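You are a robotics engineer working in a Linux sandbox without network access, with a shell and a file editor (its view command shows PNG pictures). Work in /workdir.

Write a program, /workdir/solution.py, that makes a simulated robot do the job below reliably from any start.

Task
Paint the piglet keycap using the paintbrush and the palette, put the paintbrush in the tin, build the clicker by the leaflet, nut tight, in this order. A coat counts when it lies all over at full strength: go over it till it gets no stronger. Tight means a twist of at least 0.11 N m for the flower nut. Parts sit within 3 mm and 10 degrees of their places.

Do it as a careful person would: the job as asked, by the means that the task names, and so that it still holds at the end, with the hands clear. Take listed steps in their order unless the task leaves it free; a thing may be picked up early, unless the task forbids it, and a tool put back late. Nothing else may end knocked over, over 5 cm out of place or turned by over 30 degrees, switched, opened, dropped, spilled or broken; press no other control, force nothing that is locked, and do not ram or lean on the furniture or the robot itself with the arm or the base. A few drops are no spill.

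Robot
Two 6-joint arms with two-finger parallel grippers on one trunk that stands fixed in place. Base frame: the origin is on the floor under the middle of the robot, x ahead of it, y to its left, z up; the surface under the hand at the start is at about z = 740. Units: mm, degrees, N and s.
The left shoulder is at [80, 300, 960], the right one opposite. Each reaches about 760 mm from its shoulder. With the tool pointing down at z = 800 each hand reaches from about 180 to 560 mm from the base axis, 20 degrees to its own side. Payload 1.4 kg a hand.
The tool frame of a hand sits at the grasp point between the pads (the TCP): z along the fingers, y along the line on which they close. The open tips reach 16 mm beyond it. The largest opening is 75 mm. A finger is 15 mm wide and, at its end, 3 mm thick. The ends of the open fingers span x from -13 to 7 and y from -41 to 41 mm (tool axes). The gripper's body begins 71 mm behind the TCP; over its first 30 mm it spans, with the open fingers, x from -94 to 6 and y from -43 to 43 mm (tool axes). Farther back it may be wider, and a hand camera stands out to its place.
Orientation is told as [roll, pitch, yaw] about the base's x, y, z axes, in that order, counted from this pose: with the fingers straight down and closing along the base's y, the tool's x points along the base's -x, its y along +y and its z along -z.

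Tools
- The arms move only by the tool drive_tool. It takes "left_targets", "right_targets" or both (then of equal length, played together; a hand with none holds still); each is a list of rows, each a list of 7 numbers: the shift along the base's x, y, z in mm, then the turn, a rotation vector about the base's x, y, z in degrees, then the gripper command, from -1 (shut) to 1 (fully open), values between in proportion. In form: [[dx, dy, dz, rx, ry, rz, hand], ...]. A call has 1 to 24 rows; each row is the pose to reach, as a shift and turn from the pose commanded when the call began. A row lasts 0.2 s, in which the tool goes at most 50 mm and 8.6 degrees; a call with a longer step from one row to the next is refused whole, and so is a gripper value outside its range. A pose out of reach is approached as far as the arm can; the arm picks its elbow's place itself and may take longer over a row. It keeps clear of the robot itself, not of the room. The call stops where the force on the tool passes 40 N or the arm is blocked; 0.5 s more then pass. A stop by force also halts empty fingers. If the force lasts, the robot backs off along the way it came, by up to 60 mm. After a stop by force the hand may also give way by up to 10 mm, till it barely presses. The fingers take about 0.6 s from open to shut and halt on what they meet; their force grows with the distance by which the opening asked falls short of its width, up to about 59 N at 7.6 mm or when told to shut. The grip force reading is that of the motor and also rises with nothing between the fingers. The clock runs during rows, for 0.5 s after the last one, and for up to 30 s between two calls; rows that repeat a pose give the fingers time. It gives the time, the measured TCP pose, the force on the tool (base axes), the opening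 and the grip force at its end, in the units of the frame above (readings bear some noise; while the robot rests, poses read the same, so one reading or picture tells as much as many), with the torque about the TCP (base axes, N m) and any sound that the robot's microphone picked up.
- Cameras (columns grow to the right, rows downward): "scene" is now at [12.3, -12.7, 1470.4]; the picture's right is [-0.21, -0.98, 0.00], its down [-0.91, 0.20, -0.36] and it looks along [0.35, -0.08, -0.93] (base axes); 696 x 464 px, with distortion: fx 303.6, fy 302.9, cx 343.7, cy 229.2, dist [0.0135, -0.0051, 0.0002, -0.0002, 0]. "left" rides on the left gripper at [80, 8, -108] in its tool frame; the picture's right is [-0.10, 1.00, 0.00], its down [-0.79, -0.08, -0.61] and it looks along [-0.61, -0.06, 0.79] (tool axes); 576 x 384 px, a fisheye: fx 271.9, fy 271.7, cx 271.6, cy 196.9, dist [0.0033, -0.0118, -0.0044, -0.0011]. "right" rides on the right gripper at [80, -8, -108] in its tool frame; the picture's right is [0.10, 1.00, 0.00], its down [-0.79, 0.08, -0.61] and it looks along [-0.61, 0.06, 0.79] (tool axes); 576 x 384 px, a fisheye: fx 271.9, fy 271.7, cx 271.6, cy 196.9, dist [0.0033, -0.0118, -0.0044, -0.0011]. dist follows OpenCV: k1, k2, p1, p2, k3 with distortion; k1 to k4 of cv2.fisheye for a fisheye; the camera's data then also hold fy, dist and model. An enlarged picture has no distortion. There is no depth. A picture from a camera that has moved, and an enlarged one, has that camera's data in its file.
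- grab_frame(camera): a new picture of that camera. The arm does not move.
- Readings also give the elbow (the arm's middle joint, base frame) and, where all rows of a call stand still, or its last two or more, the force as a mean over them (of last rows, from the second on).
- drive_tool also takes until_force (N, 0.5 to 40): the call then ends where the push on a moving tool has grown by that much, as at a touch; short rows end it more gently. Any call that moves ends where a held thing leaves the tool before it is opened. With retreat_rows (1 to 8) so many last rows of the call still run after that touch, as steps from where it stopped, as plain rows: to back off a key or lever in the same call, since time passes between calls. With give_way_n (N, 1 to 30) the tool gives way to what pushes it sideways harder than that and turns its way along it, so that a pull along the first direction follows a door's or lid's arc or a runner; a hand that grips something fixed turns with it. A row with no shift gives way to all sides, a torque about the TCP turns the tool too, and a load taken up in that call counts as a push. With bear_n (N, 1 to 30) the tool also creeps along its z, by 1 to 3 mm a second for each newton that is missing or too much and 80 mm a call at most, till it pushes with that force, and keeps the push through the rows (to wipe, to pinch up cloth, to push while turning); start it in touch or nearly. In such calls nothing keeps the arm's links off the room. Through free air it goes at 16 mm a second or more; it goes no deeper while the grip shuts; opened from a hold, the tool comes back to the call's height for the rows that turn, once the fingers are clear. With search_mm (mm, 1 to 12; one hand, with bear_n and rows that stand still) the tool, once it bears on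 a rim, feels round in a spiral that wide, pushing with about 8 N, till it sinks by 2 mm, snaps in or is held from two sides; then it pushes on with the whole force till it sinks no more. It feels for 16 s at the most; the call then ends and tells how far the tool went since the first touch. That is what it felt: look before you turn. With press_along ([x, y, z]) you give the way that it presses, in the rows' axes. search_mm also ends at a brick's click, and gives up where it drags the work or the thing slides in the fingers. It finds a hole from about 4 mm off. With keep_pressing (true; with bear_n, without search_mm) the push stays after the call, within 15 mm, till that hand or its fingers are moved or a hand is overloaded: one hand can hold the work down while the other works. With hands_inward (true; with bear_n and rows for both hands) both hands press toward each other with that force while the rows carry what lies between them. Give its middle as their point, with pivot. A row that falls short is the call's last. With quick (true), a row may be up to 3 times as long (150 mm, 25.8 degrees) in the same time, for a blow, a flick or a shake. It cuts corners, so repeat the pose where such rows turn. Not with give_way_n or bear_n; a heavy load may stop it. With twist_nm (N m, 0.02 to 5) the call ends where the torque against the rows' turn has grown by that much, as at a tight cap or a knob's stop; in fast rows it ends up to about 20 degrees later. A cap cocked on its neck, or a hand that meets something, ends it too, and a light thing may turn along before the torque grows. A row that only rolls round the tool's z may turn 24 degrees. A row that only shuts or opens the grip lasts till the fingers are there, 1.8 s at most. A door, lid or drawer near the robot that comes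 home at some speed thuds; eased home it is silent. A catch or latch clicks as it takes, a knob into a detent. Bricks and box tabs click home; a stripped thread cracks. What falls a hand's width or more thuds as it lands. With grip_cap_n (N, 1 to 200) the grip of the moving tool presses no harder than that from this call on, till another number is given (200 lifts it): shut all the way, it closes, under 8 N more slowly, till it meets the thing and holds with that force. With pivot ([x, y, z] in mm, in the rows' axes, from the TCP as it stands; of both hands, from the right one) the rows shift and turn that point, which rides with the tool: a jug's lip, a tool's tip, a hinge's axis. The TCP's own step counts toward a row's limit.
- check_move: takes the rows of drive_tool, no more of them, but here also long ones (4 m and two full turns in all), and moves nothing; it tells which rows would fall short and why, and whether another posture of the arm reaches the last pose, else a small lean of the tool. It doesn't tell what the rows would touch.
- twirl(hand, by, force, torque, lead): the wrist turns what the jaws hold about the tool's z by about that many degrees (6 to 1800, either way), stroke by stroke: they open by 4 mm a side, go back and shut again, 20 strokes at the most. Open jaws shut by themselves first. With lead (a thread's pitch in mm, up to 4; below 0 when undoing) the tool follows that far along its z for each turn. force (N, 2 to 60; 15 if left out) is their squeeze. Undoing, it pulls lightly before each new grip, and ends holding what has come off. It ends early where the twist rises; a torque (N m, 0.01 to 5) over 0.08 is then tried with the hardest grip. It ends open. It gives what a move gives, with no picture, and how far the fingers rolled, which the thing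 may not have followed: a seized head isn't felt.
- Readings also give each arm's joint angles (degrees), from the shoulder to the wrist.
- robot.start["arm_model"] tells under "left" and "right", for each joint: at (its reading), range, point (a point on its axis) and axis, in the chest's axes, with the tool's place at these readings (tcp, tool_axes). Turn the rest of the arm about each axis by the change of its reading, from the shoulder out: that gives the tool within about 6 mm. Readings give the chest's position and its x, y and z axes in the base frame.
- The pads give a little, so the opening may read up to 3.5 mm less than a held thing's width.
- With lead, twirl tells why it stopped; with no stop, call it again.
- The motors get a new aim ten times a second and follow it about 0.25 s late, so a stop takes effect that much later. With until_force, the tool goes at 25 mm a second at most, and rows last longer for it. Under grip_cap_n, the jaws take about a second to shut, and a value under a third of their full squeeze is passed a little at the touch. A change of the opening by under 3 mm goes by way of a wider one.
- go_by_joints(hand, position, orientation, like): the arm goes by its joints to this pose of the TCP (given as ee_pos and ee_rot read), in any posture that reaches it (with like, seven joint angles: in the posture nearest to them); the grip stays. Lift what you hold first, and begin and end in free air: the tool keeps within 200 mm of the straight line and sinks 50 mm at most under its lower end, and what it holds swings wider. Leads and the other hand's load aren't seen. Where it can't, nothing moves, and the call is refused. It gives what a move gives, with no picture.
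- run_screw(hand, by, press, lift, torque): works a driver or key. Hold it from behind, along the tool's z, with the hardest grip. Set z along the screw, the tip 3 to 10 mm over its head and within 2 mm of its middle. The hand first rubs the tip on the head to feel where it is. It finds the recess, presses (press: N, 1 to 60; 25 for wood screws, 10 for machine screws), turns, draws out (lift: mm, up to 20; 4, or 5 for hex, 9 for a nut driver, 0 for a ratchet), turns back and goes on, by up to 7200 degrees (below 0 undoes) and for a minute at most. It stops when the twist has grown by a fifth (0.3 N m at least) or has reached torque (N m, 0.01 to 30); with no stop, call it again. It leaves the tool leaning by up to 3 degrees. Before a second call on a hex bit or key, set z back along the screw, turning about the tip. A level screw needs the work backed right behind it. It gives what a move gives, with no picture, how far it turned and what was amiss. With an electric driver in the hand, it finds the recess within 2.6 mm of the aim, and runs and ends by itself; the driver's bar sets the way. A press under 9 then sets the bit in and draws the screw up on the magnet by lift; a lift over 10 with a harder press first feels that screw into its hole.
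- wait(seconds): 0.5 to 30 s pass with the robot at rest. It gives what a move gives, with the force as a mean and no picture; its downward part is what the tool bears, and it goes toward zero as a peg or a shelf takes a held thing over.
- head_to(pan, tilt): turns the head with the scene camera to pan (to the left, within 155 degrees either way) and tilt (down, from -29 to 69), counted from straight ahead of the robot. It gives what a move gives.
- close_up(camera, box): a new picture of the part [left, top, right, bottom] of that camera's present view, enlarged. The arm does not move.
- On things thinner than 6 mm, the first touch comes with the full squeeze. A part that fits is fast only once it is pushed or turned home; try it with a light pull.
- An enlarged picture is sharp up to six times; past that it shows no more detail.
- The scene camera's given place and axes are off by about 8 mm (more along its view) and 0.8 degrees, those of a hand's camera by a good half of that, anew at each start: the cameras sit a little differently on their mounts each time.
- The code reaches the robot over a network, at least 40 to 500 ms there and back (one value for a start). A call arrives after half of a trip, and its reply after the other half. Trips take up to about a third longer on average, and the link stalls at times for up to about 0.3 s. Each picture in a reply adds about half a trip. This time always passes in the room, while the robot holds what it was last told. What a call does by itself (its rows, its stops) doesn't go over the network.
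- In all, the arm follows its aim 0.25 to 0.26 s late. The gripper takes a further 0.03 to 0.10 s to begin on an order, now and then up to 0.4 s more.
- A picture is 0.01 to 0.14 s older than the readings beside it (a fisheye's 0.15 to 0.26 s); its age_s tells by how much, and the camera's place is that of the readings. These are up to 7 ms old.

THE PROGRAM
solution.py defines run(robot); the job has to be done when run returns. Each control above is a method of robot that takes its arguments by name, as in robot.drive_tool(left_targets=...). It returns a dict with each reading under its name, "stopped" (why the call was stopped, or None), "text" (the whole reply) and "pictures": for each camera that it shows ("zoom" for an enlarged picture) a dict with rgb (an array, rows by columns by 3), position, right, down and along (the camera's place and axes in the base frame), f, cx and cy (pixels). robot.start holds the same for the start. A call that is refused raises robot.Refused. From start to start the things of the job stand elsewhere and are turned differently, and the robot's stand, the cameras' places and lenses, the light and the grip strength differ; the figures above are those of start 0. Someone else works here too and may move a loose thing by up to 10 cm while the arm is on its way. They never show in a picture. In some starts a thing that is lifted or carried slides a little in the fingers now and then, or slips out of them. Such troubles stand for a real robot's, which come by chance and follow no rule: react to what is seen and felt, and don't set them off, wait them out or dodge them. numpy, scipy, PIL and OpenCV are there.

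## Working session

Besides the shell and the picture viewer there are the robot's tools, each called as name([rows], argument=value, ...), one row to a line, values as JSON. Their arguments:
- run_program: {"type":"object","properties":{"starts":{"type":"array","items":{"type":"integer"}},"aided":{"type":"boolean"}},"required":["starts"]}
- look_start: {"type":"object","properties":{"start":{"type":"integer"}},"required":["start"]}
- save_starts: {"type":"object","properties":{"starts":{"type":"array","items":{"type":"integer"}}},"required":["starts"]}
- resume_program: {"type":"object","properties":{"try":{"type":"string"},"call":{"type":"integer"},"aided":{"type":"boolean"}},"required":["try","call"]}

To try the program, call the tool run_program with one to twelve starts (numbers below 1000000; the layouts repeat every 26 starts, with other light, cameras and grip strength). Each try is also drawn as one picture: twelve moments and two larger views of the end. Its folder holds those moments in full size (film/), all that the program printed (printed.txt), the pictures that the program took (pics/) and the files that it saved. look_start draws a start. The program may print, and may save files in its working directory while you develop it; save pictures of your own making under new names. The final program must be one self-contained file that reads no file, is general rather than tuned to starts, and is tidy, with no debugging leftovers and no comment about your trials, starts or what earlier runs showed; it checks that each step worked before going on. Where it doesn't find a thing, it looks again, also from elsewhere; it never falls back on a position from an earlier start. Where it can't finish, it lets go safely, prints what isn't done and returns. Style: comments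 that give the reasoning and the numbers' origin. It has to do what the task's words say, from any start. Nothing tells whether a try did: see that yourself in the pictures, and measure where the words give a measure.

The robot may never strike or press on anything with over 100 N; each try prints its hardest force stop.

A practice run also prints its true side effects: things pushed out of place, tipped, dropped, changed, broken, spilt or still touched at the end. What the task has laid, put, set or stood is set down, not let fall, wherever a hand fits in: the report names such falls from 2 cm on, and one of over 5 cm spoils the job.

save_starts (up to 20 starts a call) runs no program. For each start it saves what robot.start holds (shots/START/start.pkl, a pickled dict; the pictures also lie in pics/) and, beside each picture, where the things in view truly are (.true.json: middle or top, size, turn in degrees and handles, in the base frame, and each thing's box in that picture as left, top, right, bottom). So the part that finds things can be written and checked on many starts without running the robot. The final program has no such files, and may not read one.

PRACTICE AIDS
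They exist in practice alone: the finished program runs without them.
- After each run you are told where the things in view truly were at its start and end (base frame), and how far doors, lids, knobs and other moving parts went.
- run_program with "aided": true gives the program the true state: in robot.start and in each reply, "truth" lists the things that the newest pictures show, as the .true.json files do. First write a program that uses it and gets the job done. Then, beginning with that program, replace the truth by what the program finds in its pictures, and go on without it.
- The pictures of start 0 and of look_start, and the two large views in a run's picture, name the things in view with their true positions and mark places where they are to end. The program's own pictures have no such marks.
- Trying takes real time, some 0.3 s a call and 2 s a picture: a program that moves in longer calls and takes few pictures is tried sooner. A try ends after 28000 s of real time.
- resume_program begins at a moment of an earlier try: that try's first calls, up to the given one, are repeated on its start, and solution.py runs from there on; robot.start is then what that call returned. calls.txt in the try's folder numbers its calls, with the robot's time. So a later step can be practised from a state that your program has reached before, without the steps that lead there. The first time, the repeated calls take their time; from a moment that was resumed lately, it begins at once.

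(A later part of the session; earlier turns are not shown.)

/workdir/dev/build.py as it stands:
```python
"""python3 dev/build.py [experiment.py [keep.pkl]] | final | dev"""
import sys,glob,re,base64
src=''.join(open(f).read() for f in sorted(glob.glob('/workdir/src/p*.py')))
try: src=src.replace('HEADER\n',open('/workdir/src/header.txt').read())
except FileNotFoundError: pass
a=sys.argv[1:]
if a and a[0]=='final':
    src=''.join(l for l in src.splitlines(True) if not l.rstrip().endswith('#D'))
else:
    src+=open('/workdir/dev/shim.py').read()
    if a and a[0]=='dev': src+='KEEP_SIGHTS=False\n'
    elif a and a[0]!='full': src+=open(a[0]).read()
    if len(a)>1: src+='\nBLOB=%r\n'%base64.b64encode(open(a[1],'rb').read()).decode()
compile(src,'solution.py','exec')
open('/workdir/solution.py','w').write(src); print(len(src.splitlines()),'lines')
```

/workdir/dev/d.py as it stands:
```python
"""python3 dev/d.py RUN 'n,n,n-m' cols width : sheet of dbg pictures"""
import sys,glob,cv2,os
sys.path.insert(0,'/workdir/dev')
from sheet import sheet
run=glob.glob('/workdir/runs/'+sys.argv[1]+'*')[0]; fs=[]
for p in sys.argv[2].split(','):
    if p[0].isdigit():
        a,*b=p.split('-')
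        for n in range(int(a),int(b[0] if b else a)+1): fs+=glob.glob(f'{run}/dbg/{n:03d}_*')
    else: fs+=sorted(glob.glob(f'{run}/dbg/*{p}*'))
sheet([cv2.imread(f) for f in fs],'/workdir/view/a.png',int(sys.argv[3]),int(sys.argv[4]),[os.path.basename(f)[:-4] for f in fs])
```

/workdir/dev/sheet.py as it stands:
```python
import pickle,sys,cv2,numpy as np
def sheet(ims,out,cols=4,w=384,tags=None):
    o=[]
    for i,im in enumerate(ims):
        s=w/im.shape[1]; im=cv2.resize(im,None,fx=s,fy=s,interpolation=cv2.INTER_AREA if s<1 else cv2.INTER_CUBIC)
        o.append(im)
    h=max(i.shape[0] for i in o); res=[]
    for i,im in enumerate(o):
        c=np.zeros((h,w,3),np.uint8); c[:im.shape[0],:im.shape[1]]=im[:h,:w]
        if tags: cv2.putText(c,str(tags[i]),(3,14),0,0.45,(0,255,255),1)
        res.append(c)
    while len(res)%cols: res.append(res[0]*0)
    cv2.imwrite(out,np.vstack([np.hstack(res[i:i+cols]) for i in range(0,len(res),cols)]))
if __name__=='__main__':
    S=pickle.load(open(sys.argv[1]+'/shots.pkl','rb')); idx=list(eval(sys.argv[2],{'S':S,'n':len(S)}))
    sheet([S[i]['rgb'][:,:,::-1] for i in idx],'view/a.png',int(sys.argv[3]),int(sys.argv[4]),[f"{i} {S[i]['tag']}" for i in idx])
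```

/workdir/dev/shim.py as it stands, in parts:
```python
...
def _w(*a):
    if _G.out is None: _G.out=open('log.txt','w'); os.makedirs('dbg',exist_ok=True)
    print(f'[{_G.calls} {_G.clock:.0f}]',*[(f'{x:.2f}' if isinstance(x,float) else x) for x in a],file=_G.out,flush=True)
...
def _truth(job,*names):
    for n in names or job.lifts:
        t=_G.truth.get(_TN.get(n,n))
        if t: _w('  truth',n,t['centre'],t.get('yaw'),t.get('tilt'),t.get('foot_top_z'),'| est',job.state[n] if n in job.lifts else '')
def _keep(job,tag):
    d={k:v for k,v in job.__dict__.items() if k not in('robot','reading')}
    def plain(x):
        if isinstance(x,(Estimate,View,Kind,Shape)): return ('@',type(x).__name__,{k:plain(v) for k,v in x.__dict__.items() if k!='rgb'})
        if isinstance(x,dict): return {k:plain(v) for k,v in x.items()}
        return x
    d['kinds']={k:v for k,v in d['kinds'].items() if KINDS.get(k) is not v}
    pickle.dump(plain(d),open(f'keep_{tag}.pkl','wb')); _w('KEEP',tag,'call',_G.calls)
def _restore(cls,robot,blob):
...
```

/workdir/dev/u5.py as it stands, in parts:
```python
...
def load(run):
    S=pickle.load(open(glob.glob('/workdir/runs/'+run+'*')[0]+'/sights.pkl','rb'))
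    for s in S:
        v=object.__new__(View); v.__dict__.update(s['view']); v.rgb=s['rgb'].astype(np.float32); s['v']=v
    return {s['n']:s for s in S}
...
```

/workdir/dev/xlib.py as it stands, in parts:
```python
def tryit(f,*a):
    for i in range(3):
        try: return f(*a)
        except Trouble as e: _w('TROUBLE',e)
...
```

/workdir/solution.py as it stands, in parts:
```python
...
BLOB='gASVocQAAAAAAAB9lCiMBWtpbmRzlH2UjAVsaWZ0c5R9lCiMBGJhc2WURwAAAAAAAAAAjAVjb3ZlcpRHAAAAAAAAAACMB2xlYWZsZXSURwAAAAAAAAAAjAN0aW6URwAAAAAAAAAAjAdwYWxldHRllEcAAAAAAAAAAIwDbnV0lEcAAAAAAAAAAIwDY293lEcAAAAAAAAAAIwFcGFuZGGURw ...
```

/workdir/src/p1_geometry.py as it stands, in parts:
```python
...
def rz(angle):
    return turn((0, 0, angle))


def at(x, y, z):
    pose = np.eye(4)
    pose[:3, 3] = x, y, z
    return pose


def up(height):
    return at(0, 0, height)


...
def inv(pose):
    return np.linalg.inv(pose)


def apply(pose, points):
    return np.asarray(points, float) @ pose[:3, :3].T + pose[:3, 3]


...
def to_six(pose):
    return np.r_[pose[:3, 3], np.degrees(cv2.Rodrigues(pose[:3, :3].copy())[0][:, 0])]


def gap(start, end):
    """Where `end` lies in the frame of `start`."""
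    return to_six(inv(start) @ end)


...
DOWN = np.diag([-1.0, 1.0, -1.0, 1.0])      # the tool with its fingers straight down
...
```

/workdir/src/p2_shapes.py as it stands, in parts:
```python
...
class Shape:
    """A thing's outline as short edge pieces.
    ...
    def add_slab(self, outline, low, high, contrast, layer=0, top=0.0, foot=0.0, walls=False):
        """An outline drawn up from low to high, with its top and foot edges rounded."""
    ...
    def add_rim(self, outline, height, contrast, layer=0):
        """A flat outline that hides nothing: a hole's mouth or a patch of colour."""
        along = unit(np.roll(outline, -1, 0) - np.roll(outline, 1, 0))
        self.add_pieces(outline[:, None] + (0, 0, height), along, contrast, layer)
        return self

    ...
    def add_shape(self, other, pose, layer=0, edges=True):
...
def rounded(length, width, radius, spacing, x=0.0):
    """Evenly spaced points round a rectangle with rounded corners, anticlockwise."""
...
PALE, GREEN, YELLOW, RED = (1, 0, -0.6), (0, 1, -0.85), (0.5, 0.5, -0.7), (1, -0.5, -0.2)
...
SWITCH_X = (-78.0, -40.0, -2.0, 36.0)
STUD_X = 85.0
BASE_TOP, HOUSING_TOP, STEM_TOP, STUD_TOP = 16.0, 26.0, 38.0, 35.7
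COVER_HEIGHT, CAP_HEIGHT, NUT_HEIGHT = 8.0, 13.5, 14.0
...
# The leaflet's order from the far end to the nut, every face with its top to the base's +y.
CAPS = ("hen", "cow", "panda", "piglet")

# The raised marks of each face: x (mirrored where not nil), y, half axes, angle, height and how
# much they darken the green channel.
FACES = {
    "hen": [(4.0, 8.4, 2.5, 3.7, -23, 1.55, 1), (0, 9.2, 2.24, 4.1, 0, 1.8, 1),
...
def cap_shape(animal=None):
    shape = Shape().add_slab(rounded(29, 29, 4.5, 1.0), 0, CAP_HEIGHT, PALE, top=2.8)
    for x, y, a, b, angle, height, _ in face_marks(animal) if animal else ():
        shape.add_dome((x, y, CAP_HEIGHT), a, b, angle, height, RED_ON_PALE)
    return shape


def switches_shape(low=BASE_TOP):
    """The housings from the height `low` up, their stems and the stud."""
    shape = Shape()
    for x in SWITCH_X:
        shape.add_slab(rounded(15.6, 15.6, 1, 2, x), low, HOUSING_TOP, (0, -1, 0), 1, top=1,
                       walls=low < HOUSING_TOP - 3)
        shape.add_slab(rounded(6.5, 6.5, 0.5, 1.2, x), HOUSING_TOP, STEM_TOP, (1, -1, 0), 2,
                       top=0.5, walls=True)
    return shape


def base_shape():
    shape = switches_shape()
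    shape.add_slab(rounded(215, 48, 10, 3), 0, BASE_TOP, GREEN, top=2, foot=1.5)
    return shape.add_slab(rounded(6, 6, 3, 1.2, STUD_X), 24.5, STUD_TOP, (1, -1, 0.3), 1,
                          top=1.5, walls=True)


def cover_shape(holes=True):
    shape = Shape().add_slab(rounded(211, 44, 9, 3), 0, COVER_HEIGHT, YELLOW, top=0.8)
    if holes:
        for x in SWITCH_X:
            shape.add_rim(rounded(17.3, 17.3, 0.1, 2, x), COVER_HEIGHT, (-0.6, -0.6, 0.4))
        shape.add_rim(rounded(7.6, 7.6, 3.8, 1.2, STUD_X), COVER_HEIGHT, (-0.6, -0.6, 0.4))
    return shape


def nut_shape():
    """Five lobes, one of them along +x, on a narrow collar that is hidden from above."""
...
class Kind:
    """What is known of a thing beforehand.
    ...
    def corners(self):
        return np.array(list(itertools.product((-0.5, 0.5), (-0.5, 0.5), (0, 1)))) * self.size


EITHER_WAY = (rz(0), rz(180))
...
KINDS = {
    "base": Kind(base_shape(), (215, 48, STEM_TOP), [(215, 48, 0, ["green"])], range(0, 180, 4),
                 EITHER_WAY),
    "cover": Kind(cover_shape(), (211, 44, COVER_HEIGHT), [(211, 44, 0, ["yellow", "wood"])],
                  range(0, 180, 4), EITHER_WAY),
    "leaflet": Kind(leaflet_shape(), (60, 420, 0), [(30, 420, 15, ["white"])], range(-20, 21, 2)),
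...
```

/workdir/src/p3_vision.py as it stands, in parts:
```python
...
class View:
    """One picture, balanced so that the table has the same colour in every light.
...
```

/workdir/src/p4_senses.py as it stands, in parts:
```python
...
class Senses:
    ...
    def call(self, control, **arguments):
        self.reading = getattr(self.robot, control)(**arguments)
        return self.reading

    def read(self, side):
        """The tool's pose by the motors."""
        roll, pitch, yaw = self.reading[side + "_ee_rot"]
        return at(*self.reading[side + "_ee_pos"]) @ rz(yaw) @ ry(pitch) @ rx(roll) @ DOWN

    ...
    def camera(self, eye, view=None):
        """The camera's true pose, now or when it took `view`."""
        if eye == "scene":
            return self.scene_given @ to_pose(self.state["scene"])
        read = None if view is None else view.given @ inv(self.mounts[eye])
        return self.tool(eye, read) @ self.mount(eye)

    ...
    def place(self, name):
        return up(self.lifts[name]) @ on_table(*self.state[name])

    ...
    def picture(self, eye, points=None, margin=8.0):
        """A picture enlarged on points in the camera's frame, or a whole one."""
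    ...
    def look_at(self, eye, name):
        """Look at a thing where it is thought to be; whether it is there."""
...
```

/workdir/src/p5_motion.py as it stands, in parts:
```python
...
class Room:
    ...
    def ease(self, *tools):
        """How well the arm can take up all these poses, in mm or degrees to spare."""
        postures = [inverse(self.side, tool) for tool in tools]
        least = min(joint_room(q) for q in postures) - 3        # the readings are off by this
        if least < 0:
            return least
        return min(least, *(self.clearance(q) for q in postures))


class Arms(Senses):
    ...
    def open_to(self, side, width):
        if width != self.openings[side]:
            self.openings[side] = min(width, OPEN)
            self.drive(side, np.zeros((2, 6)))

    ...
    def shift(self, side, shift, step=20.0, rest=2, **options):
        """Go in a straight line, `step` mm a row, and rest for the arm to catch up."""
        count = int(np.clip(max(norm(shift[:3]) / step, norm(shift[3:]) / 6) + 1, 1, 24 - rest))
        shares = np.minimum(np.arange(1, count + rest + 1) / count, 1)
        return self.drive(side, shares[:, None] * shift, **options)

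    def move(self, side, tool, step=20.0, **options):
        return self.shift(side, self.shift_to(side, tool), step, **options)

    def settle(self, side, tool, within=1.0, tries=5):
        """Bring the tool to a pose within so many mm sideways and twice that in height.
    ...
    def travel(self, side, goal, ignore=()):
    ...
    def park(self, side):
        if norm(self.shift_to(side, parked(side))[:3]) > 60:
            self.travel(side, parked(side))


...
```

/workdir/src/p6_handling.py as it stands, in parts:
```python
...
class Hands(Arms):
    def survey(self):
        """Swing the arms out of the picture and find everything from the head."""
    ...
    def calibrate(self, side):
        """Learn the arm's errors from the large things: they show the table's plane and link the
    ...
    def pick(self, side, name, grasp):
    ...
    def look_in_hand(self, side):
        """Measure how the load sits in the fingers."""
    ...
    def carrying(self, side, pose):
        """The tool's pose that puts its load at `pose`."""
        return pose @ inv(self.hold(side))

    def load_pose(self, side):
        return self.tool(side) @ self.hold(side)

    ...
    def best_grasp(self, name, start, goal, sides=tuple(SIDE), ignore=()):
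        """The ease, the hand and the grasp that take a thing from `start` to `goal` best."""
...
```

View /workdir/start0/pics/000_scene.png

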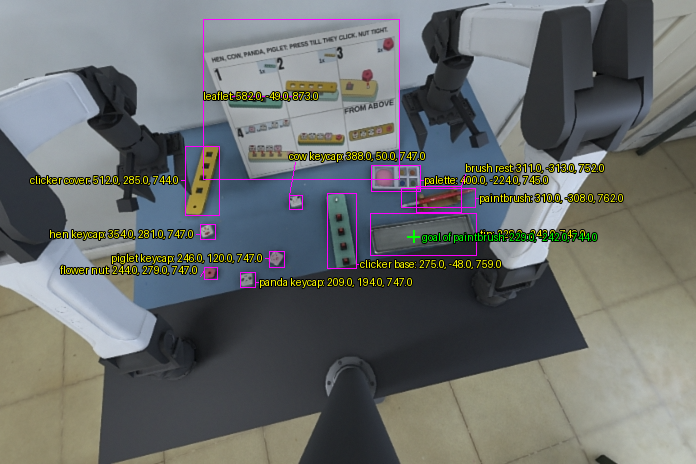

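```bash
cd /workdir; python3 - <<'E'
import json,glob
for f in glob.glob('shots/25/pics/*scene*.true.json'):
    for t in json.load(open(f))['things']: print(t)
E
tail -30 runs/015_start25/log.txt | cut -c1-260; grep -n KEEP runs/015_start25/log.txt; sed -n 50,58p runs/015_start25/calls.txt | cut -c1-200
```

```text
{'name': 'paintbrush', 'centre': [385.0, -336.0, 762.0], 'size': [9.0, 9.0, 200.0], 'yaw': 28.0, 'tilt': 90, 'foot_top_z': [757.0, 768.0], 'box': [411, 197, 465, 237]}
{'name': 'piglet keycap', 'centre': [383.0, 106.0, 747.0], 'size': [29.0, 29.0, 14.0], 'yaw': -23.0, 'tilt': 0, 'foot_top_z': [740.0, 754.0], 'box': [264, 238, 278, 251]}
{'name': 'palette', 'centre': [410.0, -93.0, 745.0], 'size': [126.0, 72.0, 10.0], 'yaw': -26.0, 'tilt': 0, 'foot_top_z': [740.0, 750.0], 'box': [327, 202, 365, 249]}
{'name': 'tin', 'top': [267.0, -255.0, 744.0], 'size': [242.0, 62.0], 'yaw': -94.0}
{'name': 'clicker base', 'centre': [306.0, 28.0, 759.0], 'size': [215.0, 48.0, 38.0], 'yaw': -169.0, 'tilt': 0, 'foot_top_z': [740.0, 778.0], 'box': [284, 228, 328, 311]}
{'name': 'clicker cover', 'centre': [473.0, 226.0, 744.0], 'size': [211.0, 44.0, 9.0], 'yaw': -80.0, 'tilt': 0, 'foot_top_z': [740.0, 749.0], 'box': [181, 204, 264, 241]}
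{'name': 'flower nut', 'centre': [343.0, 368.0, 747.0], 'size': [27.0, 27.0, 14.0], 'yaw': -42.0, 'tilt': 0, 'foot_top_z': [740.0, 754.0], 'box': [155, 270, 168, 282]}
{'name': 'hen keycap', 'centre': [350.0, 240.0, 747.0], 'size': [29.0, 29.0, 14.0], 'yaw': 10.0, 'tilt': 0, 'foot_top_z': [740.0, 754.0], 'box': [210, 258, 224, 272]}
{'name': 'cow keycap', 'centre': [361.0, 183.0, 747.0], 'size': [29.0, 29.0, 14.0], 'yaw': -88.0, 'tilt': 0, 'foot_top_z': [740.0, 754.0], 'box': [233, 250, 247, 264]}
{'name': 'panda keycap', 'centre': [299.0, 140.0, 747.0], 'size': [29.0, 29.0, 14.0], 'yaw': 128.0, 'tilt': 0, 'foot_top_z': [740.0, 754.0], 'box': [251, 270, 268, 286]}
{'name': 'brush rest', 'centre': [387.0, -340.0, 752.0], 'size': [110.0, 40.0, 24.0], 'yaw': -62.0, 'tilt': 0, 'foot_top_z': [740.0, 764.0], 'box': [418, 201, 458, 236]}
{'name': 'tin', 'centre': [267.0, -255.0, 749.0], 'size': [250.0, 70.0, 18.0], 'yaw': -94.0, 'tilt': 0, 'foot_top_z': [740.0, 758.0], 'box': [369, 246, 474, 283]}
{'name': 'first switch stem', 'centre': [383.0, 42.0, 774.0], 'moves': 'slides', 'axis': [0.0, 0.0, -1.0], 'now': -0.0, 'shut_open': [0.0, 3.0]}
{'name': 'second switch stem', 'centre': [345.0, 35.0, 774.0], 'moves': 'slides', 'axis': [0.0, 0.0, -1.0], 'now': -0.0, 'shut_open': [0.0, 3.0]}
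{'name': 'third switch stem', 'centre': [308.0, 28.0, 774.0], 'moves': 'slides', 'axis': [0.0, 0.0, -1.0], 'now': -0.0, 'shut_open': [0.0, 3.0]}
{'name': 'fourth switch stem', 'centre': [271.0, 21.0, 774.0], 'moves': 'slides', 'axis': [0.0, 0.0, -1.0], 'now': -0.0, 'shut_open': [0.0, 3.0]}
[90 118]    > drive l 6 [1.0, 0.9, -15.6, -0.0, -0.1, 0.4, -1.0]  => [343.4, 366.5, 757.6] [0.4, -0.3, 27.8] F [1.6, 0.9, 0.7] T [-0.01, 0.05, 0.0] w 24.00 56.00 
[91 119]    > drive l 2 [0.0, 0.0, 0.0, 0.0, 0.0, 0.0, 0.2]  => [342.9, 366.5, 757.2] [0.5, -0.2, 27.8] F [-0.7, 0.7, 0.7] T [0.01, 0.0, -0.01] w 46.30 0.00 
[92 121]    > drive l 5 [0.0, 0.0, 35.0, 0.0, 0.0, 0.0, 0.2]  => [339.9, 366.0, 788.2] [0.6, 0.5, 27.9] F [-1.2, -0.4, -0.6] T [0.03, -0.04, 0.0] w 46.30 0.10 
[93 121] see left nut share 0.89 seen 1.00 chi 1 [ 0.01 -0.87 -0.08 -0.27  0.16 -0.21] [0.12 0.11 0.27 0.27 0.29 0.22] #62
[93 121]   truth nut [344.0, 367.0, 747.0] -42.00 0 [740.0, 754.0] | est [343.04 364.29  30.05]
[93 121] grasp cover 12.65 left
[94 122]    > drive l 2 [0.0, 0.0, 0.0, 0.0, 0.0, 0.0, 0.7]  => [340.0, 366.0, 788.2] [0.6, 0.4, 27.9] F [1.1, 0.2, -0.2] T [0.01, 0.02, 0.03] w 62.20 0.10 
[94 122] route left 0 0 6.77 
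[95 126]    > drive l 17 [127.7, -118.4, 18.1, -0.8, 0.5, -105.6, 0.7]  => [469.9, 248.7, 810.1] [-0.2, 0.3, -77.4] F [-2.5, 0.3, 0.5] T [-0.04, -0.01, 0.0] w 62.20 0.00 
[96 127]    > drive l 3 [-2.2, -1.1, -3.8, 0.2, 0.0, -0.3, 0.7]  => [468.7, 247.3, 807.7] [-0.2, 0.3, -77.6] F [-0.2, 0.4, 1.2] T [0.0, 0.0, 0.0] w 62.20 0.10 
[97 127] see left cover share 0.86 seen 0.96 chi 0 [-0.11 -0.11  0.2  -0.2  -0.09  0.25] [0.23 0.15 0.44 1.06 0.26 0.12] #63
[98 130]    > drive l 6 [-1.6, -0.2, -37.3, 0.0, 0.2, -0.3, 0.7]  => [466.6, 247.3, 770.5] [-0.1, 0.2, -78.0] F [-0.6, -0.2, 1.6] T [0.02, 0.01, 0.03] w 62.20 0.10 
[99 130] see left cover share 0.80 seen 0.95 chi 0 [ 0.1   0.06  0.16 -0.2  -0.06  0.04] [0.21 0.13 0.34 0.74 0.21 0.12] #64
[100 132]    > drive l 7 [0.3, -0.1, -0.1, 0.1, 0.2, 0.0, 0.7]  => [467.5, 247.0, 770.7] [-0.3, 0.4, -78.1] F [0.5, 0.2, 0.6] T [-0.05, 0.03, 0.03] w 62.20 0.10 
[101 134]    > drive l 6 [-0.5, 0.2, -14.4, -0.0, 0.1, 0.1, 0.7]  => [466.8, 246.9, 756.6] [-0.5, 0.4, -78.1] F [-0.1, 0.1, 0.7] T [0.04, 0.02, 0.0] w 62.20 0.00 
[101 134] at grasp left cover [-0.23 -0.27 -0.32  0.09  0.02  0.15] 
[102 135]    > drive l 2 [0.0, 0.0, 0.0, 0.0, 0.0, 0.0, -1.0]  => [467.9, 246.9, 755.5] [-0.4, 0.5, -78.2] F [-0.7, 0.1, 1.6] T [-0.09, -0.04, 0.0] w 43.10 56.00 
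[103 135] in hand left cover 0.83 223 [ 0.31 -0.04  0.1   0.57  0.07  0.19] [0.14 0.09 0.19 0.86 0.14 0.05] [ 20.32  -0.04 -15.69   0.57   0.07   0.19] #65
[104 137]    > drive l 5 [0.0, 0.0, 18.0, 0.0, 0.0, 0.0, -1.0]  => [463.2, 248.4, 765.6] [-1.4, 0.9, -78.1] F [0.1, 0.3, -0.8] T [0.04, 0.04, 0.02] w 43.10 55.70 
[105 137] in hand left cover 0.77 209 [ 0.03 -0.01 -0.06  0.17  0.    0.01] [0.14 0.1  0.2  0.86 0.15 0.06] [ 20.34  -0.06 -15.75   0.74   0.08   0.19] #66
[105 137]   truth cover [469.0, 227.0, 754.0] -80.00 1 [748.0, 760.0] | est 
[105 137] route left 0 15 1.00 
[106 139]    > drive l 6 [4.1, -1.2, 4.9, -0.5, -0.4, 0.1, -1.0]  => [470.6, 245.9, 779.2] [-0.1, 0.2, -78.2] F [-0.2, 0.7, 1.4] T [0.03, 0.0, -0.01] w 43.10 56.20 
[107 141]    > drive l 7 [-3.3, 1.3, -8.7, -0.1, 1.1, 0.2, -1.0]  => [466.8, 246.3, 768.9] [-1.4, 0.1, -77.9] F [-0.6, -0.1, 0.4] T [0.07, 0.04, 0.01] w 43.10 55.90 
[108 143]    > drive l 6 [0.4, 0.9, -14.0, 0.3, -0.2, -0.1, -1.0]  => [466.7, 247.1, 756.2] [-1.3, 0.1, -77.9] F [-0.6, -1.0, 0.7] T [0.05, 0.03, 0.03] w 43.10 55.70 
[109 144]    > drive l 2 [0.0, 0.0, 0.0, 0.0, 0.0, 0.0, 0.7]  => [467.6, 246.8, 756.1] [-1.1, 0.0, -77.9] F [-0.6, -0.1, 0.8] T [0.04, 0.03, -0.01] w 62.10 0.10 
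[110 146]    > drive l 5 [0.0, 0.0, 35.0, 0.0, 0.0, 0.0, 0.7]  => [465.5, 247.3, 784.6] [-1.9, 0.4, -77.9] F [0.5, 0.4, -1.0] T [-0.01, -0.02, 0.0] w 62.10 0.00 
[111 146] see left cover share 0.87 seen 0.96 chi 1 [ 0.1   0.44 -0.41  0.07 -0.06  0.03] [0.2  0.14 0.37 0.79 0.23 0.12] #67
[111 146]   truth cover [472.0, 225.0, 744.0] -80.00 0 [740.0, 749.0] | est [471.04 222.15 -80.11]
[111 146] END real 119.36
84:[54 60] KEEP cal call 54
50 53.9 s grab_frame
51 54.1 s grab_frame
52 54.4 s close_up
53 54.7 s close_up
54 59.7 s drive_tool
55 60.9 s drive_tool
56 66.1 s drive_tool
57 68.4 s drive_tool
58 69.6 s drive_tool
```

```bash
cd /workdir; cat > dev/x13b.py <<'E'
def experiment(robot):
    job=_restore(Hands,robot,BLOB)
    for e in job.lenses: job.lenses[e].table=View(job.robot.grab_frame(camera=e)['pictures'][e]).table
    def take():
        sc,S,G=job.best_grasp('cover',job.place('cover'),job.place('base')@up(BASE_TOP),ignore=('base',)); _w(sc,S,to_six(G@inv(DOWN)))
        job.pick(S,'cover',G); return S
    S=tryit(take)
    def goal(y,z): return job.carrying(S,job.place('base')@at(0,y,z))
    job.travel(S,goal(45,55)); job.look_at(S,'base'); job.look_in_hand(S)
    job.move(S,goal(-45,55)); job.look_at(S,'base')
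    _truth(job,'base','cover')
    job.move(S,goal(0,48)); job.settle(S,goal(0,41),0.6)
    def rel(): _w('REL',gap(job.place('base'),job.load_pose(S))); _truth(job,'base','cover')
    rel(); job.log('over',view=job.picture(S)); job.log('overz',view=job.picture(S,apply(job.loads[S][1],[(-60,0,0),(60,0,0)]),10))
    _keep(job,'over')
    job.move(S,goal(0,30),2.5); rel(); job.log('mid',view=job.picture(S,apply(job.loads[S][1],[(-60,0,0),(60,0,0)]),10))
    job.move(S,goal(0,14),2.5); rel(); job.log('down',view=job.picture(S,apply(job.loads[S][1],[(-60,0,0),(60,0,0)]),10))
    job.open_to(S,62); job.loads.pop(S); job.shift(S,np.r_[0,0,60,0,0,0]); job.log('done',view=job.picture(S)); _truth(job,'base','cover')
    job.log('scene',view=job.picture('scene',apply(inv(job.camera('scene'))@job.place('base'),KINDS['base'].corners()),20))
    _keep(job,'cover')
E
cat dev/xlib.py dev/x13b.py > dev/x13.py; python3 dev/build.py dev/x13.py runs/015_start25/keep_cal.pkl
```

```text
1455 lines
```

resume_program(try="015_start25", call=54, aided=true)

```text
start 25: the program ran to its end; ended at 102 s after 34 calls; force stops 0; side effects: none; picture: runs/029_start25/film.png
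truly, at the start (base frame, mm): paintbrush middle [385.0, -336.0, 762.0], turned 28.0 degrees; piglet keycap middle [383.0, 106.0, 747.0], turned -23.0 degrees; palette middle [410.0, -93.0, 745.0], turned -26.0 degrees; tin top [267.0, -255.0, 744.0], turned -94.0 degrees; clicker base middle [306.0, 28.0, 759.0], turned -169.0 degrees; clicker cover middle [473.0, 226.0, 744.0], turned -80.0 degrees; flower nut middle [343.0, 368.0, 747.0], turned -42.0 degrees; hen keycap middle [350.0, 240.0, 747.0], turned 10.0 degrees; cow keycap middle [361.0, 183.0, 747.0], turned -88.0 degrees; panda keycap middle [299.0, 140.0, 747.0], turned 128.0 degrees; brush rest middle [387.0, -340.0, 752.0], turned -62.0 degrees; tin middle [267.0, -255.0, 749.0], turned -94.0 degrees; first switch stem middle [383.0, 42.0, 774.0], slid to -0.0 (shut 0.0, open 3.0); second switch stem middle [345.0, 35.0, 774.0], slid to -0.0 (shut 0.0, open 3.0); third switch stem middle [308.0, 28.0, 774.0], slid to -0.0 (shut 0.0, open 3.0); fourth switch stem middle [271.0, 21.0, 774.0], slid to -0.0 (shut 0.0, open 3.0)
truly, at the end (base frame, mm): paintbrush middle [385.0, -336.0, 762.0], turned 28.0 degrees; piglet keycap middle [383.0, 106.0, 747.0], turned -23.0 degrees; palette middle [410.0, -93.0, 745.0], turned -26.0 degrees; tin top [267.0, -255.0, 744.0], turned -94.0 degrees; clicker base middle [306.0, 28.0, 759.0], turned -169.0 degrees; clicker cover middle [307.0, 28.0, 762.0], turned -169.0 degrees; flower nut middle [343.0, 368.0, 747.0], turned -42.0 degrees; hen keycap middle [350.0, 240.0, 747.0], turned 10.0 degrees; cow keycap middle [361.0, 183.0, 747.0], turned -88.0 degrees; panda keycap middle [299.0, 140.0, 747.0], turned 128.0 degrees; third switch stem middle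 [308.0, 28.0, 774.0], slid to -0.0 (shut 0.0, open 3.0); second switch stem middle [345.0, 35.0, 774.0], slid to -0.0 (shut 0.0, open 3.0); fourth switch stem middle [271.0, 21.0, 774.0], slid to -0.0 (shut 0.0, open 3.0); first switch stem middle [383.0, 42.0, 774.0], slid to -0.0 (shut 0.0, open 3.0); brush rest middle [387.0, -340.0, 752.0], turned -62.0 degrees; tin middle [267.0, -255.0, 749.0], turned -94.0 degrees
truly, parts that move: first switch stem slides from 0 (shut) to 3 (open) mm: -0 at the start, -0 to -0 on the way, -0 at the end; second switch stem slides from 0 (shut) to 3 (open) mm: -0 at the start, -0 to -0 on the way, -0 at the end; third switch stem slides from 0 (shut) to 3 (open) mm: -0 at the start, -0 to -0 on the way, -0 at the end; fourth switch stem slides from 0 (shut) to 3 (open) mm: -0 at the start, -0 to -0 on the way, -0 at the end
```

```bash
cd /workdir; cut -c1-230 runs/029*/log.txt | tail -48; ls runs/029*/dbg
```

```text
[5 64]    > drive l 12 [175.7, -278.8, -122.9, 0.9, 0.8, 55.9, 0.7]  => [468.6, 249.3, 807.9] [0.6, -0.4, 102.3] F [-4.3, -0.2, 0.7] T [0.0, -0.04, -0.04] w 62.00 0.00 
[6 66]    > drive l 3 [1.3, -0.2, -2.3, -0.2, -0.2, -0.1, 0.7]  => [469.2, 249.5, 805.8] [0.5, -0.4, 102.3] F [-2.0, 0.6, -0.1] T [0.0, 0.03, -0.02] w 62.00 0.00 
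[7 66] see left cover share 0.85 seen 0.81 chi 1 [-0.82 -1.42  0.21 -0.14  0.06  0.1 ] [0.22 0.15 0.52 1.04 0.3  0.13] #1
[8 68]    > drive l 6 [1.8, -0.9, -35.9, -0.3, -0.2, -0.0, 0.7]  => [473.2, 248.8, 771.8] [0.1, 0.1, 102.3] F [-0.9, 0.5, 0.4] T [-0.01, 0.02, 0.02] w 62.00 0.00 
[9 68] see left cover share 0.76 seen 0.81 chi 0 [ 0.09 -0.14 -0.2   0.07 -0.04 -0.02] [0.18 0.13 0.38 0.79 0.24 0.12] #2
[10 70]    > drive l 7 [-2.1, -0.1, -1.7, 0.1, 0.2, -0.0, 0.7]  => [470.4, 248.7, 769.0] [0.2, 0.1, 102.4] F [-3.1, 0.2, 1.0] T [-0.01, 0.03, 0.01] w 62.00 0.10 
[11 72]    > drive l 6 [0.7, 0.1, -13.0, 0.2, 0.1, -0.1, 0.7]  => [472.0, 248.6, 756.7] [0.1, 0.1, 102.4] F [-1.4, 0.1, 0.8] T [-0.02, 0.0, 0.02] w 62.00 0.00 
[11 72] at grasp left cover [ 0.31 -0.86 -0.68  0.21  0.17 -0.1 ] 
[12 74]    > drive l 2 [0.0, 0.0, 0.0, 0.0, 0.0, 0.0, -1.0]  => [471.3, 248.8, 755.5] [0.5, 0.0, 102.4] F [-1.7, -0.9, 0.3] T [-0.02, -0.07, 0.03] w 43.10 55.80 
[13 76]    > drive l 7 [0.0, 0.0, 35.0, 0.0, 0.0, 0.0, -1.0]  => [467.5, 248.9, 784.0] [1.2, -0.2, 102.4] F [-1.2, 0.3, -1.2] T [0.01, 0.01, 0.02] w 43.10 55.70 
[14 76] in hand left cover 0.64 142 [ 0.27 -0.18 -0.34 -0.04  0.19 -0.34] [0.12 0.07 0.22 0.71 0.14 0.07] [-21.85   0.18 -16.47  -0.3   -0.06 179.66] #3
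[14 76] route left 0 30 2.00 
[15 80]    > drive l 18 [-130.1, -262.0, 27.2, -1.1, -0.6, -89.1, -1.0]  => [340.6, -13.0, 817.9] [-0.3, 0.3, 13.5] F [-4.7, 5.8, -1.1] T [-0.03, -0.05, 0.01] w 43.10 55.80 
[16 80] see left base share 0.77 seen 0.52 chi 11 [-2.58 -1.4  -2.99 -0.98  0.21  0.28] [0.27 0.24 0.5  0.37 0.46 0.2 ] #4
[17 80] in hand left cover 0.74 166 [ 0.17  0.1  -0.04 -0.52  0.07 -0.04] [0.13 0.09 0.23 0.78 0.16 0.06] [-21.94   0.08 -16.55  -0.48  -0.85 179.58] #5
[18 83]    > drive l 7 [-21.4, 87.6, -4.0, -0.3, 0.3, -0.4, -1.0]  => [318.1, 74.4, 810.3] [0.1, 0.7, 12.9] F [1.7, -1.0, -0.3] T [-0.01, -0.03, 0.02] w 43.10 55.80 
[19 83] see left base share 0.73 seen 0.40 chi 4 [ 0.5   0.97  0.38  0.68 -0.17 -0.29] [0.31 0.3  0.58 0.34 0.46 0.25] #6
[19 83]   truth base [306.0, 28.0, 759.0] -169.00 0 [740.0, 778.0] | est [ 303.44   28.46 -169.62]
[19 83]   truth cover [297.0, 71.0, 797.0] -170.00 0 [793.0, 802.0] | est 
[20 85]    > drive l 5 [9.5, -42.8, -4.5, -0.2, -0.2, 0.4, -1.0]  => [329.9, 33.0, 807.3] [-1.0, 0.0, 13.2] F [-3.5, 3.7, -1.0] T [-0.02, -0.04, -0.06] w 43.10 55.90 
[21 87]    > drive l 7 [-2.3, -1.5, -8.5, 0.7, 0.8, 0.1, -1.0]  => [328.5, 30.1, 801.4] [-0.2, 0.8, 13.2] F [0.9, 1.2, 0.7] T [0.02, -0.02, -0.02] w 43.10 56.10 
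[22 89]    > drive l 7 [-0.9, 1.4, -2.6, 0.1, -0.2, 0.1, -1.0]  => [326.6, 31.5, 798.3] [-0.2, 0.8, 13.5] F [-0.2, 0.4, 1.1] T [-0.03, 0.02, -0.03] w 43.10 56.00 
[23 91]    > drive l 7 [0.7, 0.0, 0.3, 0.1, -0.1, -0.1, -1.0]  => [327.7, 30.2, 799.7] [-0.4, 0.6, 13.5] F [-0.6, -0.3, 0.9] T [0.02, 0.02, 0.0] w 43.10 56.10 
[24 93]    > drive l 7 [-0.0, 0.9, -0.7, 0.2, 0.0, -0.1, -1.0]  => [327.4, 31.1, 798.3] [-0.3, 0.7, 13.6] F [-0.6, 0.2, 0.1] T [-0.02, -0.01, 0.04] w 43.10 55.80 
[24 93] REL [ 0.37  0.53 40.6   0.14 -0.12  0.28]
[24 93]   truth base [306.0, 28.0, 759.0] -169.00 0 [740.0, 778.0] | est [ 303.44   28.46 -169.62]
[24 93]   truth cover [306.0, 28.0, 786.0] -169.00 0 [781.0, 790.0] | est 
[25 93] over #7
[26 93] overz #8
[26 93] KEEP over call 26
[27 96]    > drive l 7 [0.3, 0.4, -10.6, 0.2, -0.1, -0.3, -1.0]  => [327.2, 31.2, 788.0] [-0.1, 0.5, 13.2] F [-0.1, -0.3, 0.9] T [0.03, 0.02, -0.02] w 43.10 55.80 
[27 96] REL [ 0.5   0.14 30.3  -0.07  0.07 -0.12]
[27 96]   truth base [306.0, 28.0, 759.0] -169.00 0 [740.0, 778.0] | est [ 303.44   28.46 -169.62]
[27 96]   truth cover [307.0, 29.0, 775.0] -169.00 0 [770.0, 780.0] | est 
[28 96] mid #9
[29 98]    > drive l 9 [0.5, 0.3, -16.5, -0.1, 0.1, 0.1, -1.0]  => [327.9, 31.1, 774.9] [0.0, 0.5, 13.3] F [0.3, 0.3, 3.1] T [0.1, 0.08, 0.04] w 43.10 56.20 
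[29 98] REL [-0.13  0.34 17.3  -0.17  0.07 -0.03]
[29 98]   truth base [306.0, 28.0, 759.0] -169.00 0 [740.0, 778.0] | est [ 303.44   28.46 -169.62]
[29 98]   truth cover [307.0, 28.0, 762.0] -169.00 0 [758.0, 767.0] | est 
[30 98] down #10
[31 100]    > drive l 2 [0.0, 0.0, 0.0, 0.0, 0.0, 0.0, 0.7]  => [326.6, 32.2, 772.3] [0.2, 0.9, 13.4] F [-0.2, 0.4, 1.3] T [0.05, 0.07, 0.02] w 62.40 0.00 
[32 102]    > drive l 6 [0.0, 0.0, 60.0, 0.0, 0.0, 0.0, 0.7]  => [325.1, 33.9, 825.2] [0.6, 1.2, 13.3] F [0.8, 0.7, -1.0] T [-0.01, -0.04, 0.02] w 62.40 0.10 
[33 102] done #11
[33 102]   truth base [306.0, 28.0, 759.0] -169.00 0 [740.0, 778.0] | est [ 303.44   28.46 -169.62]
[33 102]   truth cover [307.0, 28.0, 762.0] -169.00 0 [758.0, 767.0] | est 
[34 102] scene #12
[34 102] KEEP cover call 34
[34 102] END real 30.19
001_see_left_cover.jpg
002_see_left_cover.jpg
003_inhand_left_cover.jpg
004_see_left_base.jpg
005_inhand_left_cover.jpg
006_see_left_base.jpg
007_over.jpg
008_overz.jpg
009_mid.jpg
010_down.jpg
011_done.jpg
012_scene.jpg
```

```bash
cd /workdir; python3 dev/d.py 029 '4,6-12' 4 480
```

```text
(no output)
```

View /workdir/view/a.png

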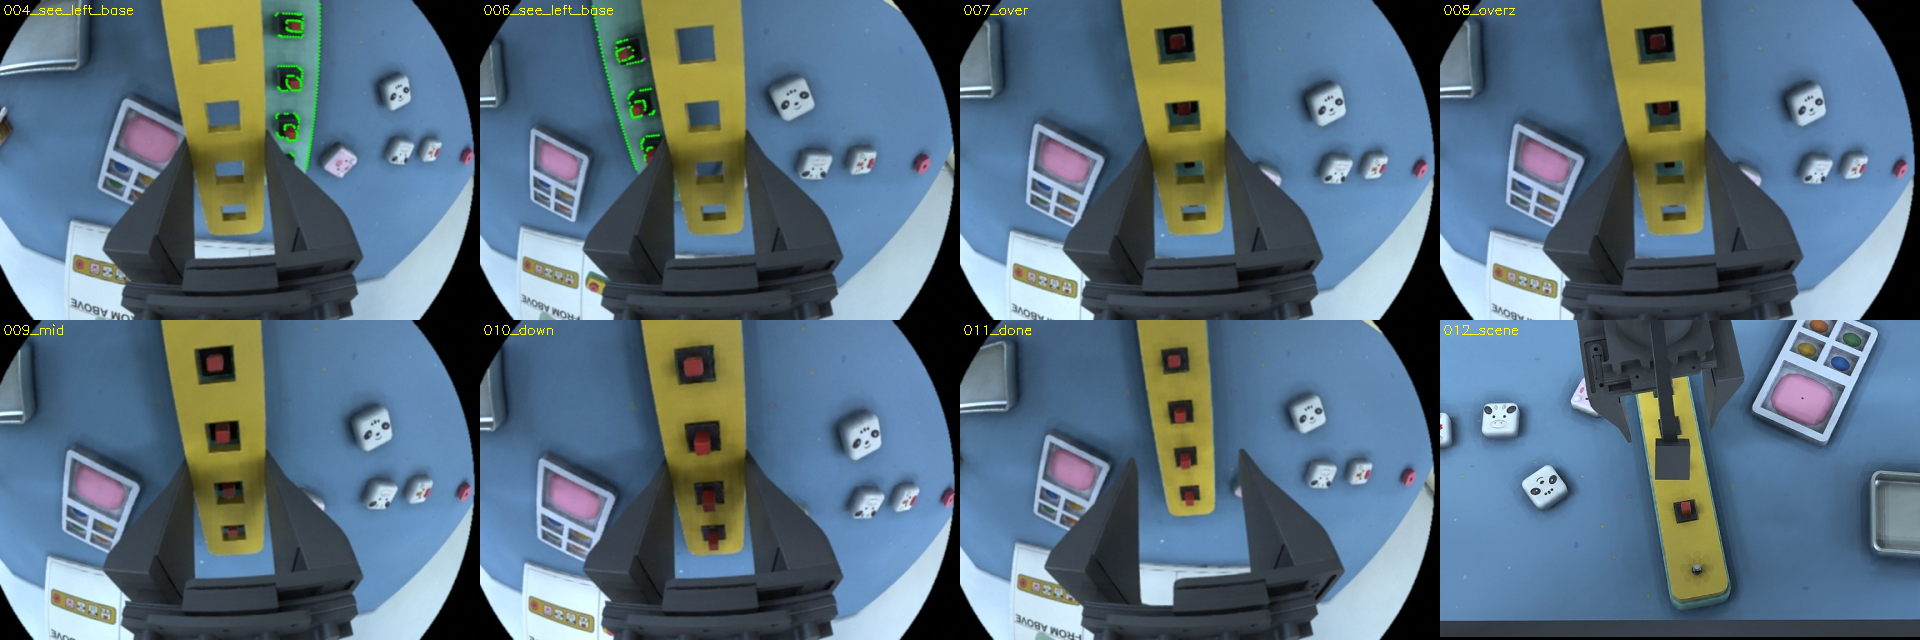

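```bash
cd /workdir; python3 - <<'E'
import re
p='src/p2_shapes.py'; s=open(p).read()
s=s.replace("BASE_TOP, HOUSING_TOP, STEM_TOP, STUD_TOP = 16.0, 26.0, 38.0, 35.7","BASE_TOP, HOUSING_TOP, STEM_TOP, STUD_TOP = 18.0, 28.0, 40.0, 37.8")
old=s[s.index("def switches_shape"):s.index("def cover_shape")]
new='''def base_shape(parts=()):
    """The base with the parts that have been built on to it."""
    shape = Shape().add_slab(rounded(215, 48, 10, 3), 2, BASE_TOP, GREEN, top=2, foot=1.5)
    covered = "cover" in parts
    for x, animal in zip(SWITCH_X, CAPS):
        if animal not in parts:
            shape.add_slab(rounded(15.6, 15.6, 1, 2, x), COVER_TOP if covered else BASE_TOP,
                           HOUSING_TOP, (0, -1, 0), 2, top=1, walls=not covered)
            shape.add_slab(rounded(6.5, 6.5, 0.5, 1.2, x), HOUSING_TOP, STEM_TOP, (1, -1, 0), 3,
                           top=0.5, walls=True)
    if "nut" not in parts:
        shape.add_slab(rounded(6, 6, 3, 1.2, STUD_X), COVER_TOP + 0.5, STUD_TOP,
                       (0, -0.6, 0.4) if covered else (1, -1, 0.3), 2, top=1.5, walls=True)
    # The parts have some play, so their own edges would blur the base's place: they only hide.
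    for name in parts:
        part = cap_shape() if name in CAPS else nut_shape() if name == "nut" else cover_shape()
        shape.add_shape(part, SEATS[name], 1 if name == "cover" else 4, edges=name == "cover")
    return shape


'''
s=s.replace(old,new)
s=s.replace('''def cover_shape(holes=True):
    shape = Shape().add_slab(rounded(211, 44, 9, 3), 0, COVER_HEIGHT, YELLOW, top=0.8)
    if holes:
        for x in SWITCH_X:
            shape.add_rim(rounded(17.3, 17.3, 0.1, 2, x), COVER_HEIGHT, (-0.6, -0.6, 0.4))
        shape.add_rim(rounded(7.6, 7.6, 3.8, 1.2, STUD_X), COVER_HEIGHT, (-0.6, -0.6, 0.4))
    return shape
''','''def cover_shape(holes=False):
    shape = Shape().add_slab(rounded(211, 44, 9, 3), 0, COVER_HEIGHT, YELLOW, top=0.8)
    if holes:
        for x in SWITCH_X:
            shape.add_rim(rounded(17.3, 17.3, 0.1, 2, x), COVER_HEIGHT, (-0.6, -0.6, 0.4))
        shape.add_rim(rounded(7.6, 7.6, 3.8, 1.2, STUD_X), COVER_HEIGHT, (-0.6, -0.6, 0.4))
    return shape
''')
s=s.replace('"cover": Kind(cover_shape(),','"cover": Kind(cover_shape(True),')
s=s.replace('''CAPS = ("hen", "cow", "panda", "piglet")
''','''CAPS = ("hen", "cow", "panda", "piglet")
COVER_TOP, CAP_SEAT = BASE_TOP + COVER_HEIGHT, 32.0
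SEATS = {"cover": up(BASE_TOP), "nut": at(STUD_X, 0, COVER_TOP),
         **{animal: at(x, 0, CAP_SEAT) for x, animal in zip(SWITCH_X, CAPS)}}
''')
open(p,'w').write(s)
p='src/p5_motion.py'; s=open(p).read()
s=s.replace("""        if least < 0:
            return least
""","""        if least <= 0:
            return least - 100
""")
open(p,'w').write(s)
E
cat >> dev/xlib.py <<'E'
def built(job,*parts):
    job.kinds['base']=Kind(base_shape(parts),(215,48,48),[(211,44,0,['yellow','wood','green'])],range(0,180,4),EITHER_WAY)
def zoom(job,eye,pt,half,tag):
    v=job.picture(eye,apply(inv(job.camera(eye))@job.place('base'),np.array(pt)+np.array([[0,0,0],[1,1,1.]])),half); job.log(tag,view=v); return v
E
cat > dev/x14b.py <<'E'
def experiment(robot):
    job=Hands(robot); job.survey()
    for S in ('right','left'): job.calibrate(S); job.park(S)
    _truth(job); _keep(job,'cal')
    def take(n,z):
        sc,S,G=job.best_grasp(n,job.place(n),job.place('base')@z,ignore=('base',)); _w(sc,S,to_six(G@inv(DOWN)))
        job.pick(S,n,G); return S
    S=tryit(take,'cover',SEATS['cover'])
    def goal(y,z,x=0): return job.carrying(S,job.place('base')@at(x,y,z))
    job.travel(S,goal(45,57)); job.look_at(S,'base'); job.look_in_hand(S)
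    job.move(S,goal(-45,57)); job.look_at(S,'base')
    job.move(S,goal(0,50)); job.settle(S,goal(0,43),0.6)
    def rel(n): _w('REL',gap(job.place('base'),job.load_pose(S))); _truth(job,'base',n)
    rel('cover'); job.move(S,goal(0,16),2.5); rel('cover')
    job.loads.pop(S); job.open_to(S,62); job.shift(S,np.r_[0,0,60,0,0,0]); built(job,'cover'); job.look_at(S,'base')
    _keep(job,'cover')
    S=tryit(take,'nut',SEATS['nut'])
    room=job.room(S,None,('base',))
    e=[(room.ease(*[job.carrying(S,job.place('base')@at(85,0,30)@rz(a+b)) for b in(-50,0,50)]),a) for a in range(0,360,15)]; _w(e); A=max(e)[1]
    def goal(y,z,x=0): return job.carrying(S,job.place('base')@at(85,0,z)@rz(A)@at(x,y,0))
    job.travel(S,goal(0,55,-25)); job.look_at(S,'base'); job.look_in_hand(S)
    job.move(S,goal(0,46)); job.look_at(S,'base'); job.settle(S,goal(0,42),0.6); rel('nut')
    zoom(job,S,(85,0,38),30,'over'); zoom(job,'scene',(85,0,38),30,'over')
    _keep(job,'nutover')
    job.move(S,goal(0,35),1.5); rel('nut'); zoom(job,S,(85,0,38),30,'on')
    for i in range(2):
        job.call('twirl',hand=S,by=360,lead=1,force=15); rel('nut'); zoom(job,S,(85,0,38),30,'tw')
E
cat dev/xlib.py dev/x14b.py > dev/x14.py; python3 dev/build.py dev/x14.py
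```

```text
1469 lines
```

run_program(starts=[25], aided=true)

```text
start 25: the program ran to its end; ended at 208 s after 105 calls; force stops 0; side effects: none; picture: runs/030_start25/film.png
truly, at the start (base frame, mm): paintbrush middle [385.0, -336.0, 762.0], turned 28.0 degrees; piglet keycap middle [383.0, 106.0, 747.0], turned -23.0 degrees; palette middle [410.0, -93.0, 745.0], turned -26.0 degrees; tin top [267.0, -255.0, 744.0], turned -94.0 degrees; clicker base middle [306.0, 28.0, 759.0], turned -169.0 degrees; clicker cover middle [473.0, 226.0, 744.0], turned -80.0 degrees; flower nut middle [343.0, 368.0, 747.0], turned -42.0 degrees; hen keycap middle [350.0, 240.0, 747.0], turned 10.0 degrees; cow keycap middle [361.0, 183.0, 747.0], turned -88.0 degrees; panda keycap middle [299.0, 140.0, 747.0], turned 128.0 degrees; brush rest middle [387.0, -340.0, 752.0], turned -62.0 degrees; tin middle [267.0, -255.0, 749.0], turned -94.0 degrees; first switch stem middle [383.0, 42.0, 774.0], slid to -0.0 (shut 0.0, open 3.0); second switch stem middle [345.0, 35.0, 774.0], slid to -0.0 (shut 0.0, open 3.0); third switch stem middle [308.0, 28.0, 774.0], slid to -0.0 (shut 0.0, open 3.0); fourth switch stem middle [271.0, 21.0, 774.0], slid to -0.0 (shut 0.0, open 3.0)
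truly, at the end (base frame, mm): paintbrush middle [385.0, -336.0, 762.0], turned 28.0 degrees; piglet keycap middle [383.0, 106.0, 747.0], turned -23.0 degrees; palette middle [410.0, -93.0, 745.0], turned -26.0 degrees; tin top [267.0, -255.0, 744.0], turned -94.0 degrees; clicker base middle [309.0, 28.0, 759.0], turned -169.0 degrees; clicker cover middle [309.0, 28.0, 762.0], turned -169.0 degrees; flower nut middle [225.0, 12.0, 780.0], turned 127.0 degrees; cow keycap middle [361.0, 183.0, 747.0], turned -88.0 degrees; panda keycap middle [299.0, 140.0, 747.0], turned 128.0 degrees; fourth switch stem middle [273.0, 21.0, 774.0], slid to -0.0 (shut 0.0, open 3.0); third switch stem middle [310.0, 28.0, 774.0], slid to -0.0 (shut 0.0, open 3.0); second switch stem middle [348.0, 36.0, 774.0], slid to -0.0 (shut 0.0, open 3.0); first switch stem middle [385.0, 43.0, 774.0], slid to -0.0 (shut 0.0, open 3.0); brush rest middle [387.0, -340.0, 752.0], turned -62.0 degrees; tin middle [267.0, -255.0, 749.0], turned -94.0 degrees; leaflet middle [635.0, -25.0, 873.0], turned -90.0 degrees
truly, parts that move: first switch stem slides from 0 (shut) to 3 (open) mm: -0 at the start, -0 to -0 on the way, -0 at the end; second switch stem slides from 0 (shut) to 3 (open) mm: -0 at the start, -0 to -0 on the way, -0 at the end; third switch stem slides from 0 (shut) to 3 (open) mm: -0 at the start, -0 to -0 on the way, -0 at the end; fourth switch stem slides from 0 (shut) to 3 (open) mm: -0 at the start, -0 to -0 on the way, -0 at the end
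```

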